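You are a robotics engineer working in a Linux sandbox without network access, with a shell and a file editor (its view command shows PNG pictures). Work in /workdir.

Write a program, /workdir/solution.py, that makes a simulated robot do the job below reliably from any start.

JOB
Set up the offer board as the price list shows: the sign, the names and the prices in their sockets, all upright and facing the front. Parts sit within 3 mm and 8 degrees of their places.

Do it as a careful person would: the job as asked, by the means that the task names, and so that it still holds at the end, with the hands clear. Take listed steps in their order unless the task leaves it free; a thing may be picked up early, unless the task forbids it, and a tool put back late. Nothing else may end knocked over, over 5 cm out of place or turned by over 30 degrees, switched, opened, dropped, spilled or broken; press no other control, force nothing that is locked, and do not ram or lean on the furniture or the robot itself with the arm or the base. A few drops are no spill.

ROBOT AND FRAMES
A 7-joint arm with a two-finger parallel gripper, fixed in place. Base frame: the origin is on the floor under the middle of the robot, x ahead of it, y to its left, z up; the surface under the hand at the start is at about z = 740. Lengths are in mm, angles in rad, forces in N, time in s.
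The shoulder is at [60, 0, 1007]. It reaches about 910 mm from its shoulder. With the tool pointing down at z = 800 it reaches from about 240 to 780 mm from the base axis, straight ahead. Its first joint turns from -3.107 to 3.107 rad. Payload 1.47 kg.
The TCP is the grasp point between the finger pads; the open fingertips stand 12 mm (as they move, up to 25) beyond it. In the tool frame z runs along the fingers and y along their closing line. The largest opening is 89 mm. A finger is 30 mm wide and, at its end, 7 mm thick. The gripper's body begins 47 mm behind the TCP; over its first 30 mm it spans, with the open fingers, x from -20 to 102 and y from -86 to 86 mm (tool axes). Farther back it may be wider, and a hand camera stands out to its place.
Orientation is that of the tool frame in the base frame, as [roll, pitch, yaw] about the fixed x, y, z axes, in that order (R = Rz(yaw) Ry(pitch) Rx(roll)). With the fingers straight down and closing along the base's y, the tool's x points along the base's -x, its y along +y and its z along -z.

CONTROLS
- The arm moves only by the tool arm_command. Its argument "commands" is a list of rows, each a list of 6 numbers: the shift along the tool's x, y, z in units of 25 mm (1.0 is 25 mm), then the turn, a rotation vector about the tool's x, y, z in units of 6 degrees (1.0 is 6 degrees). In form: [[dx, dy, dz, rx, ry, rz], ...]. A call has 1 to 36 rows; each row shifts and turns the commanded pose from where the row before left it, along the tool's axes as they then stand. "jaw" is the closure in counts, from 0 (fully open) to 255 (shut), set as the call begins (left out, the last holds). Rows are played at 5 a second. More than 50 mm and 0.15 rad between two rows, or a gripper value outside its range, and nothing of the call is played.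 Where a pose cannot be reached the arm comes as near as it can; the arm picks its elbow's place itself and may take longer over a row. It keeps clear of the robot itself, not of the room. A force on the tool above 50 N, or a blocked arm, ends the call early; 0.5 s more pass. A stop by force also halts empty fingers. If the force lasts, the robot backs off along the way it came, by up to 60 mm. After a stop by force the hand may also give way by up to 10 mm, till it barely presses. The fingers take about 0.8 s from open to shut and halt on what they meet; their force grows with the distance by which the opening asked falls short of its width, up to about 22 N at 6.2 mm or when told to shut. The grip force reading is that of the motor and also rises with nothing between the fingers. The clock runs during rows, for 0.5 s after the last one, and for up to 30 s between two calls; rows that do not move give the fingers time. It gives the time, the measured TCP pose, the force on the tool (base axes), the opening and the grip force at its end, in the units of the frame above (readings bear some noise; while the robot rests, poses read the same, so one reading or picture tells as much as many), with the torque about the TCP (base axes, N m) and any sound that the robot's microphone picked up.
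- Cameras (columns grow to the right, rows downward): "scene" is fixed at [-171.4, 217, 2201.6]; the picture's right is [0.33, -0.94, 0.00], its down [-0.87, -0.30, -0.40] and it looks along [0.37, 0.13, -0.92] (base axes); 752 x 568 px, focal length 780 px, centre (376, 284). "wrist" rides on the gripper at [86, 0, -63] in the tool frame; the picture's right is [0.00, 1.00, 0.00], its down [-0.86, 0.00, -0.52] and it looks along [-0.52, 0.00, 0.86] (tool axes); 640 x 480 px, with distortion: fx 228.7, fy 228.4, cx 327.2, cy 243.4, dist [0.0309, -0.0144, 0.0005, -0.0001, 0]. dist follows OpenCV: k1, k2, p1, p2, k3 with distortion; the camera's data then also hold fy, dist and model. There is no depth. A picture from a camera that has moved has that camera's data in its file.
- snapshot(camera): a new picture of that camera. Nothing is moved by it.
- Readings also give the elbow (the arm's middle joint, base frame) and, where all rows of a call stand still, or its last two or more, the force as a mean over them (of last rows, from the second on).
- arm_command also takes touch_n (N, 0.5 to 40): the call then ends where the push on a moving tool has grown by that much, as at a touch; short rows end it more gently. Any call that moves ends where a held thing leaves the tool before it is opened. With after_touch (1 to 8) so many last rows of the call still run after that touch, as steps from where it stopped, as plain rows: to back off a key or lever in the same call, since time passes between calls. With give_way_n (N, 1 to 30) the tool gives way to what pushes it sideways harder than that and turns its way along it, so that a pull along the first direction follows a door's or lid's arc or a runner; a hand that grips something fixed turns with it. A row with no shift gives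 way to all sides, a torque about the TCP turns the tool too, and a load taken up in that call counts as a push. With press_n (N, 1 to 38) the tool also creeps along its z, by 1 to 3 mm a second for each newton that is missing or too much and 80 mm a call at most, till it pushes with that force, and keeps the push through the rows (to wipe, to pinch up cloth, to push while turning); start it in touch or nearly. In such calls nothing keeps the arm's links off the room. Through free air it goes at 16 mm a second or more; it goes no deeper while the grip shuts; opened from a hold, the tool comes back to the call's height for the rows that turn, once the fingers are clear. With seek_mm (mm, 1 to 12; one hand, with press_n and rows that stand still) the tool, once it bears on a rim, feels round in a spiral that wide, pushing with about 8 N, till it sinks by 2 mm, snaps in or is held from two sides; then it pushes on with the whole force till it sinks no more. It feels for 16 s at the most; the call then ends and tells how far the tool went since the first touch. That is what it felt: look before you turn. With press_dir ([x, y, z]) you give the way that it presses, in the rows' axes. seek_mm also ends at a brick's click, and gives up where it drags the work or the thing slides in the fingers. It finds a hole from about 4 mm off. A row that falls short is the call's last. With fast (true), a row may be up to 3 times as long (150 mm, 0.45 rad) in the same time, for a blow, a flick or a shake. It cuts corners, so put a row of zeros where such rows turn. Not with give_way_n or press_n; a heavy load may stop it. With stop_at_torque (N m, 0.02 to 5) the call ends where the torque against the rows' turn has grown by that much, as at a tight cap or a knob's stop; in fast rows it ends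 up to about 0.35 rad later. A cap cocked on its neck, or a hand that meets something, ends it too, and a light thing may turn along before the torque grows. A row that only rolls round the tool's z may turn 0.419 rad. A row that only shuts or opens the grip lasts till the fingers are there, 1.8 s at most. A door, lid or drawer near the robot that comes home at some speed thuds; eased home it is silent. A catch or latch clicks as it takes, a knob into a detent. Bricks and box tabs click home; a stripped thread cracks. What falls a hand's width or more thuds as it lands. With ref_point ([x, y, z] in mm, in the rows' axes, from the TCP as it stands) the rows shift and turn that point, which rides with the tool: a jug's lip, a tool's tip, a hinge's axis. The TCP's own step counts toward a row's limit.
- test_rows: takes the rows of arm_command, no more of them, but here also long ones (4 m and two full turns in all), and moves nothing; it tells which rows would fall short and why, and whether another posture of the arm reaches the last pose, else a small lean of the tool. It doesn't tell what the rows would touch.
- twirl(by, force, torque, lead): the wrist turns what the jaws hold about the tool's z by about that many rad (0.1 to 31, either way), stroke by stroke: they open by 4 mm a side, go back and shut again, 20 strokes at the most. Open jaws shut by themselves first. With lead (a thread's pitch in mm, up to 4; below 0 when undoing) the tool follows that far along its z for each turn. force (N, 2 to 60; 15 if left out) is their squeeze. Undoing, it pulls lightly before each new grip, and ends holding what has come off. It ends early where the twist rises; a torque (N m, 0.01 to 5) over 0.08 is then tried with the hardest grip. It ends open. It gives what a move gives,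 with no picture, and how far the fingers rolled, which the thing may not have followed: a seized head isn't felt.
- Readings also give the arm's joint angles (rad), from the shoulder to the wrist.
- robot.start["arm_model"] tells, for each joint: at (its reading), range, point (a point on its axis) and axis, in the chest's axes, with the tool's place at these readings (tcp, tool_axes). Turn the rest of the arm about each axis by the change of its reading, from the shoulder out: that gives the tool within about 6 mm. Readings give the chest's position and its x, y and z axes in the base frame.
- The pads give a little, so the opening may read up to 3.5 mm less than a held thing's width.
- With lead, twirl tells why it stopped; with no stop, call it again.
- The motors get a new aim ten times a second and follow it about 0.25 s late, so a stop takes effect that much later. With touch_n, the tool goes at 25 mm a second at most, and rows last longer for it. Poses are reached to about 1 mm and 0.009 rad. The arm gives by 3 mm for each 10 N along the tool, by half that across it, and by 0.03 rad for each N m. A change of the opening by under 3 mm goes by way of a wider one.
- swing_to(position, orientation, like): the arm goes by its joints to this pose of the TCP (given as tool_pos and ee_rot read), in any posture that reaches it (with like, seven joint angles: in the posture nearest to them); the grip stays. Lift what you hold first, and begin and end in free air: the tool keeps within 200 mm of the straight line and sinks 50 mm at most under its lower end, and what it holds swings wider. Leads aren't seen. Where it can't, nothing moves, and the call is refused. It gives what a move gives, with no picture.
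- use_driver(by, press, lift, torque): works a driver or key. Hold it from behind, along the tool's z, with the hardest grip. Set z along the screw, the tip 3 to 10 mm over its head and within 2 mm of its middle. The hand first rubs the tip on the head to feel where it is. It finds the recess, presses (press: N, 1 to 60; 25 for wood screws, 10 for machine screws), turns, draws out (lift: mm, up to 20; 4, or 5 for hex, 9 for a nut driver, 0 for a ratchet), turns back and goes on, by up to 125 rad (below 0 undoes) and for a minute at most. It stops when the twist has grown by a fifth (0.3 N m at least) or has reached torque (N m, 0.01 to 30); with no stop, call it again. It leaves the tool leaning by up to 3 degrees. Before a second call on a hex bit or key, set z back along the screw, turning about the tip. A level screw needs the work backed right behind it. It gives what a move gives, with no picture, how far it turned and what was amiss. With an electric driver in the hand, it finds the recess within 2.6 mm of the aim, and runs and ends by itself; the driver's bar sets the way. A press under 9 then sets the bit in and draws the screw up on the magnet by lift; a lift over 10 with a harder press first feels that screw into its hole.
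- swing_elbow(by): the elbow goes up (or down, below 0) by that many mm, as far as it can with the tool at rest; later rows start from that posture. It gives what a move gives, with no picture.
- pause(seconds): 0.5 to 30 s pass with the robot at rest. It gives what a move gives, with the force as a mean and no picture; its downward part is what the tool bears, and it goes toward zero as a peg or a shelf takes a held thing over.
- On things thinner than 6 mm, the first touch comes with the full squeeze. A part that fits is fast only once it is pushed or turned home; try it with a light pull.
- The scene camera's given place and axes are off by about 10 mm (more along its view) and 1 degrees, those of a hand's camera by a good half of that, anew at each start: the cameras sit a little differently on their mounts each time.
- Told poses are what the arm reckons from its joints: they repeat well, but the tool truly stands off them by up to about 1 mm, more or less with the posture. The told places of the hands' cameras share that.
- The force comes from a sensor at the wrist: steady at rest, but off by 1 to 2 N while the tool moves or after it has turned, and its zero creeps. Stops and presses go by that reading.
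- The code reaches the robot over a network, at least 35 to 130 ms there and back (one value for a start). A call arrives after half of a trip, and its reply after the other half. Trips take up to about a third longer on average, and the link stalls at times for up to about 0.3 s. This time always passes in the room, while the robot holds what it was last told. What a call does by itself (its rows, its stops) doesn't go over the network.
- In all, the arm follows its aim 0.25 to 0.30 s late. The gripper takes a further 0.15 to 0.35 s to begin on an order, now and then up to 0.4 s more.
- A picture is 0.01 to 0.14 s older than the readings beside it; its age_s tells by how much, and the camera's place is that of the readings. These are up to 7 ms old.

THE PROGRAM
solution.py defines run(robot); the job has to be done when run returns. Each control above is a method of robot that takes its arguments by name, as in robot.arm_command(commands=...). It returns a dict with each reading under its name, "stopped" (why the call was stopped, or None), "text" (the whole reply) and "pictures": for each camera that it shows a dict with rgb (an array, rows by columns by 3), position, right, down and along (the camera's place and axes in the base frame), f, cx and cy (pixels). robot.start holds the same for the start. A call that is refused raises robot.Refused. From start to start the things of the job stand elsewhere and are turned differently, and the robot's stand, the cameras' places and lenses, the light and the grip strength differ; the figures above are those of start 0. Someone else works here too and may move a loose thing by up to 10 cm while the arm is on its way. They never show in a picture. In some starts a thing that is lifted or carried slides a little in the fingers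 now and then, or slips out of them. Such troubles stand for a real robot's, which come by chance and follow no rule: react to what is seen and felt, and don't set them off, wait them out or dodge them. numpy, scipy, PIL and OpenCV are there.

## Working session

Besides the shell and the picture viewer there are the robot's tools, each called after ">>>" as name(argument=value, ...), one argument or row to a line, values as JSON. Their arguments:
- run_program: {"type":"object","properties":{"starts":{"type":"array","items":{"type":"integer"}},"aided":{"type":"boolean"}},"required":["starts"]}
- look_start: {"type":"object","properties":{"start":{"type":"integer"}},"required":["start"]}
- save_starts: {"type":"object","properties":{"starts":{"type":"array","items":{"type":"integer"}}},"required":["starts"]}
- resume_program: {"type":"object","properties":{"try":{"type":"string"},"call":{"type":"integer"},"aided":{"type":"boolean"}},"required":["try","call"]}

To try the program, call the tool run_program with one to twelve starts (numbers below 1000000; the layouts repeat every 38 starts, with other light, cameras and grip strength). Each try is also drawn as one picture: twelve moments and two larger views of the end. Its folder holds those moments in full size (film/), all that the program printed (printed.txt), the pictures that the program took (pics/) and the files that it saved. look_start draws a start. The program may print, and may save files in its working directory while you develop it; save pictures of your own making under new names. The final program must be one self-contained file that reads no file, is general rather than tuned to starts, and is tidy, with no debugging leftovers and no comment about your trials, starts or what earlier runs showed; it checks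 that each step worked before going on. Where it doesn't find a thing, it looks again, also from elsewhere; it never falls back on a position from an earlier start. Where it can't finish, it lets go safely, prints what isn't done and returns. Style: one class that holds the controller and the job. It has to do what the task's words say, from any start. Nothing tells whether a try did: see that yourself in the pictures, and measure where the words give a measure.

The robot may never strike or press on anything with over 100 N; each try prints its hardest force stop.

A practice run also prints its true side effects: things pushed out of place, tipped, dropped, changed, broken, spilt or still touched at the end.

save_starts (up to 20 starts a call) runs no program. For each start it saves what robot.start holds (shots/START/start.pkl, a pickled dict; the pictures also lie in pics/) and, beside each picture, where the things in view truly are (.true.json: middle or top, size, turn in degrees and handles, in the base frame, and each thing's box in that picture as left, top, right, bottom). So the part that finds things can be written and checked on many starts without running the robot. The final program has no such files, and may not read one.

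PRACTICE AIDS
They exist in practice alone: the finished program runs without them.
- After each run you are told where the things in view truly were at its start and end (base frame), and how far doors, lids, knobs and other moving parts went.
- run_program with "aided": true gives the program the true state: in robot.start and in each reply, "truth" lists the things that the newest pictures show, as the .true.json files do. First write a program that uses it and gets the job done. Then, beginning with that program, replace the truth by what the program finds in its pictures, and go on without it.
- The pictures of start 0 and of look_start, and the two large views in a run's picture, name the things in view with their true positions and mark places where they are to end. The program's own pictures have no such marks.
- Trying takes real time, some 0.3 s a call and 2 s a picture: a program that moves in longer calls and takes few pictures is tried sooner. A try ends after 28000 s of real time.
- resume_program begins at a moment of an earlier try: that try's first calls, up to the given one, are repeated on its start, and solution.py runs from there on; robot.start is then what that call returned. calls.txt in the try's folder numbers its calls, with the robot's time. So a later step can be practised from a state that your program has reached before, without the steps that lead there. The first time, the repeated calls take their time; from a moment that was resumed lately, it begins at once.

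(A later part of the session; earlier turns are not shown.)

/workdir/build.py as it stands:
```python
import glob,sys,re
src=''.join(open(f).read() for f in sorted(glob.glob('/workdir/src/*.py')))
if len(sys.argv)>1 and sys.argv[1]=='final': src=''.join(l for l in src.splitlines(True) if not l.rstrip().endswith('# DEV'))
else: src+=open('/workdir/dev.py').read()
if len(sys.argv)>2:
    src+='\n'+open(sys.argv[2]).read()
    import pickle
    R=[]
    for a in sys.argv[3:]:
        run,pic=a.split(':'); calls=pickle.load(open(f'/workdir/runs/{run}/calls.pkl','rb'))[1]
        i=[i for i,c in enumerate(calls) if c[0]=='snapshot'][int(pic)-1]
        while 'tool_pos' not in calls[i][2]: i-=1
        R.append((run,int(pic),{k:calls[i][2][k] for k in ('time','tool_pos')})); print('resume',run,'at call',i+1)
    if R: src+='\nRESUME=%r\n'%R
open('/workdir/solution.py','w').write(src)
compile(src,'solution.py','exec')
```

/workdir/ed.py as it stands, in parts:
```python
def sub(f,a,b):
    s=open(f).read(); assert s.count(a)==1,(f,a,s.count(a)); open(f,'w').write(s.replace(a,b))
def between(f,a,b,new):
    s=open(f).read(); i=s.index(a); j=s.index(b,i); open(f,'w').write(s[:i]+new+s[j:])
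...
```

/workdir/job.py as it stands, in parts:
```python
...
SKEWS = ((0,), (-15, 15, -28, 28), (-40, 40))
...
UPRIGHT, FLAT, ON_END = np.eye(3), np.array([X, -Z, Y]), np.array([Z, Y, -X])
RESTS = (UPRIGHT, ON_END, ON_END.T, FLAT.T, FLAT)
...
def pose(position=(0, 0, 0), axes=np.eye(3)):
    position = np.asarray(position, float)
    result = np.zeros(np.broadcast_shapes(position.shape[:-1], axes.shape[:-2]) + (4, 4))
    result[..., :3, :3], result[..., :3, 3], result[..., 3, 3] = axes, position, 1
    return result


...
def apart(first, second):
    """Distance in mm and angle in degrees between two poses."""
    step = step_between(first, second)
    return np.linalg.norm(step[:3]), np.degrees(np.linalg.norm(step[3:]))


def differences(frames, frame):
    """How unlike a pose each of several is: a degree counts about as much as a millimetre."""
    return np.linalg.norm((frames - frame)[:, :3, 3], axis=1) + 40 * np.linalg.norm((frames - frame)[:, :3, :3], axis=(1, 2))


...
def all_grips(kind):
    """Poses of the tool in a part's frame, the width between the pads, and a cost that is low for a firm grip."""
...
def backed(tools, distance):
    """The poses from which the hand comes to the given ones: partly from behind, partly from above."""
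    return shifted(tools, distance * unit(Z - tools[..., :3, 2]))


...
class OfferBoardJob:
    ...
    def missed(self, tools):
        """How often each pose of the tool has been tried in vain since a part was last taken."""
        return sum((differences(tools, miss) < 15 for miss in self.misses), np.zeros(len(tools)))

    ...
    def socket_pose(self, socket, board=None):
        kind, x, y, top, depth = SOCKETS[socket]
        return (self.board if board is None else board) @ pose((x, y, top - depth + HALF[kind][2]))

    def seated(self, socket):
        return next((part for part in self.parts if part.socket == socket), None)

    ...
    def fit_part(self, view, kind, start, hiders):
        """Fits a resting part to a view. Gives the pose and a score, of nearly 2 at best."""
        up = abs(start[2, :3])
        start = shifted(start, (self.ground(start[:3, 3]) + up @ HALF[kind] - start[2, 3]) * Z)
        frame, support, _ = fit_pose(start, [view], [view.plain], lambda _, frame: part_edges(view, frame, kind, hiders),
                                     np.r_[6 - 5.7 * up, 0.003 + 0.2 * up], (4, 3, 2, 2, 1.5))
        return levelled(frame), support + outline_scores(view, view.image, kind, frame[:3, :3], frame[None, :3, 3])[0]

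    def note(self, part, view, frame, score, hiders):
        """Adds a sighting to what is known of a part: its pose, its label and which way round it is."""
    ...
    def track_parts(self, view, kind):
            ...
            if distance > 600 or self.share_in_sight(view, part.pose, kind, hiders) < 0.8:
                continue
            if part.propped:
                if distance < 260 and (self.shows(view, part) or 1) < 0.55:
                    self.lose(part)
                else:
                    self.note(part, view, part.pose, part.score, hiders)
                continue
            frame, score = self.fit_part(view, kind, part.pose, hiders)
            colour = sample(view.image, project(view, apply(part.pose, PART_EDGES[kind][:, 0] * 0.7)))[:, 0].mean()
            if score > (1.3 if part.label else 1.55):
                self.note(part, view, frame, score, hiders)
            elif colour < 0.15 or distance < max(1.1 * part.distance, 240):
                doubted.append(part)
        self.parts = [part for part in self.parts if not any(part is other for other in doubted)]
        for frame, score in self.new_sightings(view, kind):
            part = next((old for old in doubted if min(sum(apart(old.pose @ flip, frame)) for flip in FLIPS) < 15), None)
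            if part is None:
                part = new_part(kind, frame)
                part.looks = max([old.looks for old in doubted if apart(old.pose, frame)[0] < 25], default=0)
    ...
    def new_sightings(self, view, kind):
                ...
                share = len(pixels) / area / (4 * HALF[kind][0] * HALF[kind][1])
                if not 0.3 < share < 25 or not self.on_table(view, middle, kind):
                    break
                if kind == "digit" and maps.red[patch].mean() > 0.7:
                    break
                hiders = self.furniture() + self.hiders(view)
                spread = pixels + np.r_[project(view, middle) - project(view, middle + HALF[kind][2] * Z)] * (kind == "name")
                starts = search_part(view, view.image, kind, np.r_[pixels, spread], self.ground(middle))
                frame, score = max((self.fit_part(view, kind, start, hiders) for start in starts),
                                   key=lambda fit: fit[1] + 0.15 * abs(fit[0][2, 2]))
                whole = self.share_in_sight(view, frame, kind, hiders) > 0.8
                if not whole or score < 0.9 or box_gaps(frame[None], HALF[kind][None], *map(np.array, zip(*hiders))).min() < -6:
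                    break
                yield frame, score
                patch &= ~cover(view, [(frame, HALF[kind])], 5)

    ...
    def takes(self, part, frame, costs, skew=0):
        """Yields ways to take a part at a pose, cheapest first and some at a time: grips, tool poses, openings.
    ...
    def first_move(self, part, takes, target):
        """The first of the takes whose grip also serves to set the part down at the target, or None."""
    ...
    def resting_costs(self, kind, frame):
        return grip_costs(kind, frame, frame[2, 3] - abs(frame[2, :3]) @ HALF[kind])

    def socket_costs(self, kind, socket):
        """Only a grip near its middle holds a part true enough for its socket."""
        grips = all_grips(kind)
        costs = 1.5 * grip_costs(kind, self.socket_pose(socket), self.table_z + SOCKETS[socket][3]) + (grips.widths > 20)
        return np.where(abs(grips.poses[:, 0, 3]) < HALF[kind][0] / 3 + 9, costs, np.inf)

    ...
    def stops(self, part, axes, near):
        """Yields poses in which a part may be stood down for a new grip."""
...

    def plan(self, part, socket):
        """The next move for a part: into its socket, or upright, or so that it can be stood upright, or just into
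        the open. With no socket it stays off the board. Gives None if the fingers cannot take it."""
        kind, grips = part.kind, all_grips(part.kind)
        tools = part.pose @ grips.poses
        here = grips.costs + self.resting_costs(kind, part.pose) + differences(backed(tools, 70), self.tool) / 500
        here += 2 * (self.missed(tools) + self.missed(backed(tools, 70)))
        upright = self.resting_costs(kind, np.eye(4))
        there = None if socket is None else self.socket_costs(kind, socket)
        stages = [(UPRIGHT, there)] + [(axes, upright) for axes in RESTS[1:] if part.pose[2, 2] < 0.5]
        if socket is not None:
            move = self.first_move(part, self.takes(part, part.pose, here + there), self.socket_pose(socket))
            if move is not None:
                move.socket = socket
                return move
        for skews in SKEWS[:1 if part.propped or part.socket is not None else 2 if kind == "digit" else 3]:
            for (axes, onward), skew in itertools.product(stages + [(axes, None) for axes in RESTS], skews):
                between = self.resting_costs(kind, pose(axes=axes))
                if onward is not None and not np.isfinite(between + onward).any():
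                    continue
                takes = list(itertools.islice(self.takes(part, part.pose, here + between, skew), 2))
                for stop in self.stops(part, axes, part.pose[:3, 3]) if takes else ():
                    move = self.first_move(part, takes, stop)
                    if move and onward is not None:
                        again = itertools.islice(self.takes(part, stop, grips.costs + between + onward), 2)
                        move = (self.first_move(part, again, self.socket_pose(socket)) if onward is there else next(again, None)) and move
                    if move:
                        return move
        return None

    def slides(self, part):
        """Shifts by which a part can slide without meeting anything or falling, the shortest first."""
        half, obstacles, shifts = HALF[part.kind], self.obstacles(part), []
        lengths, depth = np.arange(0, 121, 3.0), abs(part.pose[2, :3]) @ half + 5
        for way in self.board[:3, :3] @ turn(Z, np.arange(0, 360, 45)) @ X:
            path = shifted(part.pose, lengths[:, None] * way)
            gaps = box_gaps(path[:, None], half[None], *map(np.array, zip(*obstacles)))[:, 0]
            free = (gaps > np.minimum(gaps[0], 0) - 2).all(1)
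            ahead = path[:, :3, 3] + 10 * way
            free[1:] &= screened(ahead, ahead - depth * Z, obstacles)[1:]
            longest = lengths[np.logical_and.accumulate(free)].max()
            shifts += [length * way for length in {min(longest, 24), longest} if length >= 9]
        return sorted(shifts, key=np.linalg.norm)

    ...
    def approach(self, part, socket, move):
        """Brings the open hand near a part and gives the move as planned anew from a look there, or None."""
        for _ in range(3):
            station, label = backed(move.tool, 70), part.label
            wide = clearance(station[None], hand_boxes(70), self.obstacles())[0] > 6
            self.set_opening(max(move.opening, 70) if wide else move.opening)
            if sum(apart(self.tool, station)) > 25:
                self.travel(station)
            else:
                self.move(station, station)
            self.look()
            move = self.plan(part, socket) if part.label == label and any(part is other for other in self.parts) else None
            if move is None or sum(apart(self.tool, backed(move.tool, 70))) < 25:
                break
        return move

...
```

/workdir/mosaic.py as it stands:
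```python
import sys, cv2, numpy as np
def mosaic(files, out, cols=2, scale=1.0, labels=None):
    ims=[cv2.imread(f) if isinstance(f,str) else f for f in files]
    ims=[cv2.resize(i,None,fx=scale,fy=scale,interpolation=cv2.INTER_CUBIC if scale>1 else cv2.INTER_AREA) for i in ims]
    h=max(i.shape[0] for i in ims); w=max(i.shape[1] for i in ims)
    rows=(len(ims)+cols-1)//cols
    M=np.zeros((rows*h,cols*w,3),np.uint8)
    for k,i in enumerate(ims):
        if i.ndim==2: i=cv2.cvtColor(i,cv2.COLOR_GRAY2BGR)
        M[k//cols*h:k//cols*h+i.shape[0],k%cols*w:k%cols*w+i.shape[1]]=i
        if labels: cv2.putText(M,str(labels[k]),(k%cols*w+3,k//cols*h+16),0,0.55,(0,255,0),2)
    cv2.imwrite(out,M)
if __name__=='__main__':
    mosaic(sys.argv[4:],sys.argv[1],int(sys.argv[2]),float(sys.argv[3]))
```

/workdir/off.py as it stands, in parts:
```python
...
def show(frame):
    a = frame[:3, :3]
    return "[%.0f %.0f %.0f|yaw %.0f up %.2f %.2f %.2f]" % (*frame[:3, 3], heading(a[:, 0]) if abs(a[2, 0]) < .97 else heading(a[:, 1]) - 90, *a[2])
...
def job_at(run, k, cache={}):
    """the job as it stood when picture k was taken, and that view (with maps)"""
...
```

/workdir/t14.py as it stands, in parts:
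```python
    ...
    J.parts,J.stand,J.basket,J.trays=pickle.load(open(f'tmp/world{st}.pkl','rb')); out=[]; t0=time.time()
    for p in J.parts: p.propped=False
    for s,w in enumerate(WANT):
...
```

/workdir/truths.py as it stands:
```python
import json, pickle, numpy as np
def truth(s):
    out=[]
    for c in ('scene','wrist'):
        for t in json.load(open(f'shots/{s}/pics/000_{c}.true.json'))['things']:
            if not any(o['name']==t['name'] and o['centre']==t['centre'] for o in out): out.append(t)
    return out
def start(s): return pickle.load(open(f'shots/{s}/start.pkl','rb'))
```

View /workdir/tmp/a.png

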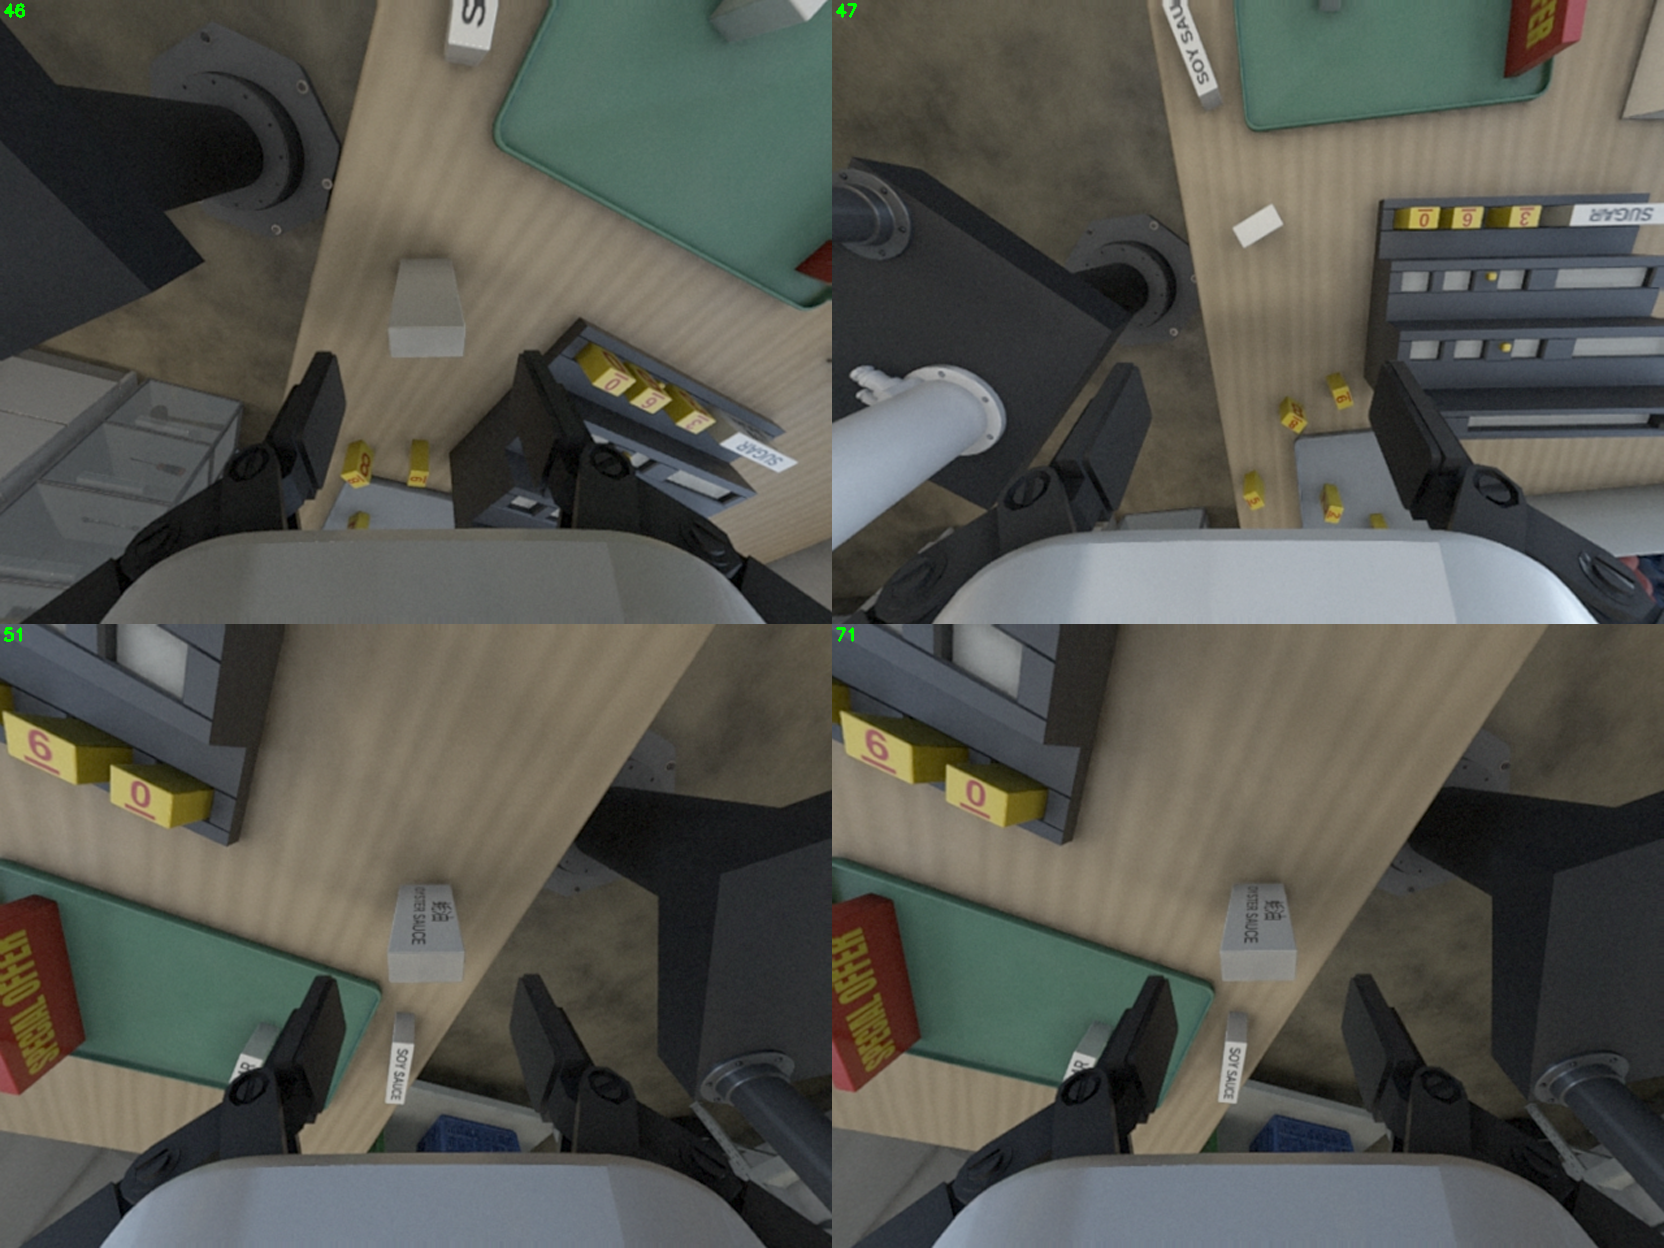

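```bash
cd /workdir && python t39.py 018_start19:46:"OYSTER SAUCE" 018_start19:71:"OYSTER SAUCE"; cat > t41.py <<'EOF'
from off import *
J,v=job_at('018_start19',46)
p=[p for p in J.parts if p.label=='OYSTER SAUCE'][0]; g=all_grips('name')
tools=p.pose@g.poses
here=g.costs+J.resting_costs('name',p.pose); up=J.resting_costs('name',np.eye(4)); there=J.socket_costs('name',4)
print(np.isfinite(here+up).sum(), np.isfinite(here+there).sum())
T=list(J.takes(p,p.pose,here+up)); print([len(t[0]) for t in T])
for ch,tl,op in T[:2]:
    for c,t,o in zip(ch,tl,op): print(show(t),g.poses[c][:3,3],o)
print([show(s) for s in J.stops(p,UPRIGHT,p.pose[:3,3])])
EOF
python t41.py
```

```text
[225 413 785|yaw 68 up 1.00 0.00 0.00] radius 445.0 in board [255 -76 45|yaw -151 up 1.00 0.00 0.00]
  w 18.0 tilt -60.0 n 118 hand 92 ik 0 limb 0 all 0 elbow 2.94
  w 18.0 tilt -50.0 n 112 hand 103 ik 0 limb 0 all 0 elbow 2.97
  w 18.0 tilt -40.0 n 108 hand 108 ik 0 limb 0 all 0 elbow 2.94
  w 18.0 tilt -30.0 n 107 hand 107 ik 0 limb 0 all 0 elbow 2.85
  w 18.0 tilt -20.0 n 106 hand 106 ik 0 limb 0 all 0 elbow 2.73
  w 18.0 tilt -10.0 n 101 hand 101 ik 0 limb 0 all 0 elbow 2.59
  w 18.0 tilt 10.0 n 101 hand 101 ik 101 limb 101 all 101 elbow 2.59
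  w 18.0 tilt 20.0 n 106 hand 106 ik 106 limb 106 all 106 elbow 2.73
  w 18.0 tilt 30.0 n 107 hand 107 ik 52 limb 52 all 52 elbow 2.85
  w 18.0 tilt 40.0 n 108 hand 108 ik 0 limb 0 all 0 elbow 2.94
  w 18.0 tilt 50.0 n 112 hand 112 ik 0 limb 0 all 0 elbow 2.97
  w 18.0 tilt 60.0 n 117 hand 117 ik 0 limb 0 all 0 elbow 2.94
  w 18.0 tilt 70.0 n 119 hand 119 ik 0 limb 0 all 0 elbow 2.85
[224 413 785|yaw 68 up 1.00 0.00 -0.00] radius 444.0 in board [255 -77 44|yaw -151 up 1.00 0.00 -0.00]
  w 18.0 tilt -60.0 n 118 hand 92 ik 0 limb 0 all 0 elbow 2.94
  w 18.0 tilt -50.0 n 112 hand 103 ik 0 limb 0 all 0 elbow 2.97
  w 18.0 tilt -40.0 n 108 hand 108 ik 0 limb 0 all 0 elbow 2.94
  w 18.0 tilt -30.0 n 107 hand 107 ik 0 limb 0 all 0 elbow 2.85
  w 18.0 tilt -20.0 n 106 hand 106 ik 0 limb 0 all 0 elbow 2.73
  w 18.0 tilt -10.0 n 101 hand 101 ik 0 limb 0 all 0 elbow 2.59
  w 18.0 tilt 10.0 n 101 hand 101 ik 101 limb 101 all 101 elbow 2.59
  w 18.0 tilt 20.0 n 106 hand 106 ik 106 limb 106 all 106 elbow 2.73
  w 18.0 tilt 30.0 n 107 hand 107 ik 50 limb 50 all 50 elbow 2.86
  w 18.0 tilt 40.0 n 108 hand 108 ik 0 limb 0 all 0 elbow 2.94
  w 18.0 tilt 50.0 n 112 hand 112 ik 0 limb 0 all 0 elbow 2.97
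  w 18.0 tilt 60.0 n 117 hand 117 ik 0 limb 0 all 0 elbow 2.94
  w 18.0 tilt 70.0 n 119 hand 119 ik 0 limb 0 all 0 elbow 2.85
498 104
[1, 1]
[221 403 842|yaw 68 up 0.50 -0.00 -0.87] [56.99  0.   10.5 ] 36.0
[221 403 846|yaw 68 up 0.50 -0.00 -0.87] [60.49  0.   10.5 ] 36.0
['[224 414 759|yaw 68 up 0.00 0.00 1.00]', '[224 414 759|yaw -112 up 0.00 0.00 1.00]', '[224 414 759|yaw 113 up 0.00 0.00 1.00]', '[224 414 759|yaw -67 up 0.00 0.00 1.00]', '[224 414 759|yaw 23 up 0.00 0.00 1.00]', '[224 414 759|yaw -157 up 0.00 0.00 1.00]', '[224 414 759|yaw 158 up 0.00 0.00 1.00]', '[224 414 759|yaw -22 up 0.00 0.00 1.00]', '[275 361 759|yaw 59 up 0.00 0.00 1.00]', '[275 361 759|yaw -121 up 0.00 0.00 1.00]', '[275 361 759|yaw 104 up 0.00 0.00 1.00]', '[275 361 759|yaw -76 up 0.00 0.00 1.00]', '[275 361 759|yaw 14 up 0.00 0.00 1.00]', '[275 361 759|yaw -166 up 0.00 0.00 1.00]', '[275 361 759|yaw 149 up 0.00 0.00 1.00]', '[275 361 759|yaw -31 up 0.00 0.00 1.00]', '[238 489 759|yaw 70 up 0.00 0.00 1.00]', '[238 489 759|yaw -110 up 0.00 0.00 1.00]', '[238 489 759|yaw 25 up 0.00 0.00 1.00]', '[238 489 759|yaw -155 up 0.00 0.00 1.00]', '[337 348 759|yaw 51 up 0.00 0.00 1.00]', '[337 348 759|yaw -129 up 0.00 0.00 1.00]', '[337 348 759|yaw 96 up 0.00 0.00 1.00]', '[337 348 759|yaw -84 up 0.00 0.00 1.00]', '[337 348 759|yaw 6 up 0.00 0.00 1.00]', '[337 348 759|yaw -174 up 0.00 0.00 1.00]', '[337 348 759|yaw 141 up 0.00 0.00 1.00]', '[337 348 759|yaw -39 up 0.00 0.00 1.00]', '[289 439 759|yaw 107 up 0.00 0.00 1.00]', '[289 439 759|yaw -73 up 0.00 0.00 1.00]', '[289 439 759|yaw 152 up 0.00 0.00 1.00]', '[289 439 759|yaw -28 up 0.00 0.00 1.00]', '[338 281 759|yaw 45 up 0.00 0.00 1.00]', '[338 281 759|yaw -135 up 0.00 0.00 1.00]', '[338 281 759|yaw 90 up 0.00 0.00 1.00]', '[338 281 759|yaw -90 up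 0.00 0.00 1.00]', '[551 290 763|yaw 31 up 0.00 0.00 1.00]', '[551 290 763|yaw -149 up 0.00 0.00 1.00]', '[551 290 763|yaw 76 up 0.00 0.00 1.00]', '[551 290 763|yaw -104 up 0.00 0.00 1.00]', '[180 557 763|yaw 33 up 0.00 0.00 1.00]', '[180 557 763|yaw -147 up 0.00 0.00 1.00]']
```

```bash
cd /workdir && cat ed.py && cat > e_.py <<'EOF'
from ed import *
between(J, '    def plan(self, part, socket):', '    def slides(self, part):', '''    def into_socket(self, part, frame, costs, socket):
        """The move that takes a part at a pose straight into its socket, or None."""
        takes = self.takes(part, frame, costs + self.socket_costs(part.kind, socket))
        move = self.first_move(part, takes, self.socket_pose(socket))
        if move is not None:
            move.socket = socket
        return move

    def stopovers(self, part, frame, costs, axes, skew=0, most=None):
        """Yields moves that take a part at a pose and stand it down elsewhere, turned as the axes say."""
        takes = list(itertools.islice(self.takes(part, frame, costs + self.resting_costs(part.kind, pose(axes=axes)), skew), 2))
        for stop in itertools.islice(self.stops(part, axes, frame[:3, 3]), most if takes else 0):
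            if sum(apart(stop, frame)) > 25 and (move := self.first_move(part, takes, stop)):
                yield move

    def leads_on(self, part, stop, socket):
        """Whether a part that is stood down so can next be set into its socket, or at least be stood upright."""
        costs = all_grips(part.kind).costs + self.resting_costs(part.kind, stop)
        if stop[2, 2] < 0.5:
            return any(self.stopovers(part, stop, costs, UPRIGHT, most=16))
        return socket is None or self.into_socket(part, stop, costs, socket) is not None

    def plan(self, part, socket):
        """The next move for a part: into its socket, or upright, or so that it can be stood upright, or just into
        the open. With no socket it stays off the board. Gives None if the fingers cannot take it."""
        kind, tools = part.kind, part.pose @ all_grips(part.kind).poses
        costs = all_grips(kind).costs + self.resting_costs(kind, part.pose) + differences(backed(tools, 70), self.tool) / 500
        costs += 2 * (self.missed(tools) + self.missed(backed(tools, 70)))
        if socket is not None and (move := self.into_socket(part, part.pose, costs, socket)):
            return move
        helpful = [axes for axes in RESTS[:1 if part.pose[2, 2] > 0.5 else None]
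                   if np.isfinite(self.resting_costs(kind, pose(axes=axes)) + self.resting_costs(kind, np.eye(4))).any()]
        for skews in SKEWS[:1 if part.propped or part.socket is not None else 2 if kind == "digit" else 3]:
            for axes, skew in itertools.product(helpful, skews):
                for move in self.stopovers(part, part.pose, costs, axes, skew):
                    if self.leads_on(part, move.target, socket):
                        return move
            for axes, skew in itertools.product(RESTS, skews):
                for move in self.stopovers(part, part.pose, costs, axes, skew):
                    return move
        return None

''')
sub(J, '''Gives the pose and a score, of nearly 2 at best."""''', '''Gives the pose, a score of nearly 2 at best, and the support of its edges."""''')
sub(J, '''frame[None, :3, 3])[0]

    def note''', '''frame[None, :3, 3])[0], support

    def note''')
sub(J, '''            frame, score = self.fit_part(view, kind, part.pose, hiders)
''', '''            frame, score, support = self.fit_part(view, kind, part.pose, hiders)
''')
sub(J, '''            if score > (1.3 if part.label else 1.55):
''', '''            if score > (1.55 if part.label is None else 1.3 if support < 0.85 else 1.05):
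''')
sub(J, '''                frame, score = max((self.fit_part(view, kind, start, hiders) for start in starts),
                                   key=''', '''                frame, score, _ = max((self.fit_part(view, kind, start, hiders) for start in starts),
                                      key=''')
sub(J, '''            move = self.plan(part, socket) if part.label == label and any(part is other for other in self.parts) else None
            if move is None''', '''            if part.label != label or not any(part is other for other in self.parts):
                self.misses.append(station)
                return None
            move = self.plan(part, socket)
            if move is None''')
EOF
python e_.py && cat > t42.py <<'EOF'
from off import *
def tilt(t): return round(np.degrees(np.arctan2(t[2,0],-t[2,2])))
WANT=['SUGAR','3','6','0','OYSTER SAUCE','5','8','0','SOY SAUCE','7','9','5','SPECIAL OFFER']
def chain(J,p,s):
    for k in range(6):
        t=time.time(); m=J.plan(p,s)
        if m is None: print('  FAIL',show(p.pose)); break
        print('  ',round(time.time()-t,1),'s tilt',tilt(m.tool),'->',tilt(m.target@m.grip),'w',m.width,'open',round(m.opening),'grip',m.grip[:3,3],'to',m.socket,show(m.target)); p.pose=m.target
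        if m.socket is not None: break
if __name__=='__main__':
  for a in sys.argv[1:]:
    run,k,l=a.split(':'); J,v=job_at(run,int(k)); print(a)
    p=[p for p in J.parts if p.label==l and p.socket is None][0]; chain(J,p,[s for s in range(13) if WANT[s]==l and not J.seated(s)][0])
EOF
python t42.py 018_start19:{33,36,44,46,71}:"OYSTER SAUCE"
```

```text
def sub(f,a,b):
    s=open(f).read(); assert s.count(a)==1,(f,a,s.count(a)); open(f,'w').write(s.replace(a,b))
def between(f,a,b,new):
    s=open(f).read(); i=s.index(a); j=s.index(b,i); open(f,'w').write(s[:i]+new+s[j:])
J='src/40_job.py'
018_start19:33:OYSTER SAUCE
   0.5 s tilt -40 -> 50 w 36.0 open 44 grip [ -9.17 -23.42   0.  ] to None [224 414 785|yaw 68 up -1.00 0.00 0.00]
   0.5 s tilt -50 -> 40 w 18.0 open 36 grip [-9.64  0.   18.49] to None [224 414 759|yaw 113 up 0.00 0.00 1.00]
   0.1 s tilt 10 -> 10 w 18.0 open 36 grip [ 2.6   0.   25.77] to 4 [513 580 800|yaw -141 up 0.00 0.00 1.00]
018_start19:36:OYSTER SAUCE
   0.5 s tilt 30 -> -60 w 36.0 open 79 grip [-40.13 -24.85   0.  ] to None [224 414 785|yaw 68 up -1.00 0.00 0.00]
   0.5 s tilt -20 -> 70 w 18.0 open 36 grip [-14.1    0.    12.13] to None [224 414 759|yaw 113 up 0.00 0.00 1.00]
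   0.1 s tilt 10 -> 10 w 18.0 open 36 grip [ 2.6   0.   25.77] to 4 [513 580 800|yaw -141 up 0.00 0.00 1.00]
018_start19:44:OYSTER SAUCE
   1.1 s tilt -30 -> 60 w 36.0 open 54 grip [  7.13 -24.85   0.  ] to None [224 414 785|yaw -112 up 1.00 0.00 0.00]
   0.1 s tilt -40 -> 50 w 18.0 open 36 grip [11.49  0.   24.64] to 4 [513 580 800|yaw -141 up 0.00 0.00 1.00]
018_start19:46:OYSTER SAUCE
   1.1 s tilt 0 -> 0 w 36.0 open 54 grip [14.26  0.    0.  ] to None [224 414 785|yaw -112 up 1.00 0.00 0.00]
   0.1 s tilt -40 -> 50 w 18.0 open 36 grip [11.49  0.   24.64] to 4 [513 580 800|yaw -141 up 0.00 0.00 1.00]
018_start19:71:OYSTER SAUCE
   1.2 s tilt 0 -> 0 w 36.0 open 54 grip [14.26 -0.    0.  ] to None [224 414 785|yaw -112 up 1.00 0.00 0.00]
   0.1 s tilt -40 -> 50 w 18.0 open 36 grip [11.49  0.   24.64] to 4 [513 580 800|yaw -141 up 0.00 0.00 1.00]
```

```bash
cd /workdir && sed -i 's/for p in J.parts: p.propped=False/for p in J.parts: p.propped=False; p.stuck=False/' t14.py && timeout 550 python t14.py; python build.py
```

```text
[25630, 19044, 15344] 0.4777858257293701
25 1.5 6:(10,10) 8:(20,20) 5:(-30,-30)
22 1.8 3:(0,0 tight) 0:(0,0 w26)(-30,60 w26)(0,0) 7:(-10,-10) 9:(-30,-30)
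6 1.6 SUG:(-20,70 w36 tight)(50,-40) 0:(-10,-10) 5:(0,0 w26) 0:(20,20) 7:(-20,-20) 9:(-10,-10 w26 tight)
19 16.7 SUG:(50,-40 sk-28)(-40,50) OYS:(-40,50 w36 tight)(-20,70)(-10,-10) SOY:(10,10) 9:(0,0 w26) SPE:(20,20)
7 1.8 SUG:(20,20) 0:(-20,-20 w26)(0,0) OYS:(10,10) SOY:(10,10) SPE:(20,20)
18 2.3 SUG:(-10,-10) 3:(0,0 w26) 0:(0,0 tight) OYS:(-10,-10) 8:(0,0 w26) SOY:(30,30)(10,10) SPE:(40,40)
14 1.4 0:(-40,50 w26)(0,0) 7:(-20,-20)
3 1.2 SUG:(10,10)
13 1.7 3:(10,10 w26) OYS:(-30,60 w36)(-50,40)
15 1.3 0:(-10,-10) SOY:(10,10) 5:(20,20)
21 2.5 3:(30,30 w26) 6:(10,10 w26 tight) SPE:(30,30)
28 4.1 0:(-30,-30) 5:(60,-30 tight)(-30,60)(0,0) 0:(10,10) 5:(10,10)
32 1.4 3:(20,20) 6:(10,10) 8:(-30,-30) SOY:(0,0 tight) 9:(0,0 w26 tight) 5:(-10,-10)
37 1.9 3:(-10,-10) 5:(-20,-20 tight) 8:(20,20 w26) SOY:(50,50) SPE:(10,10)
```

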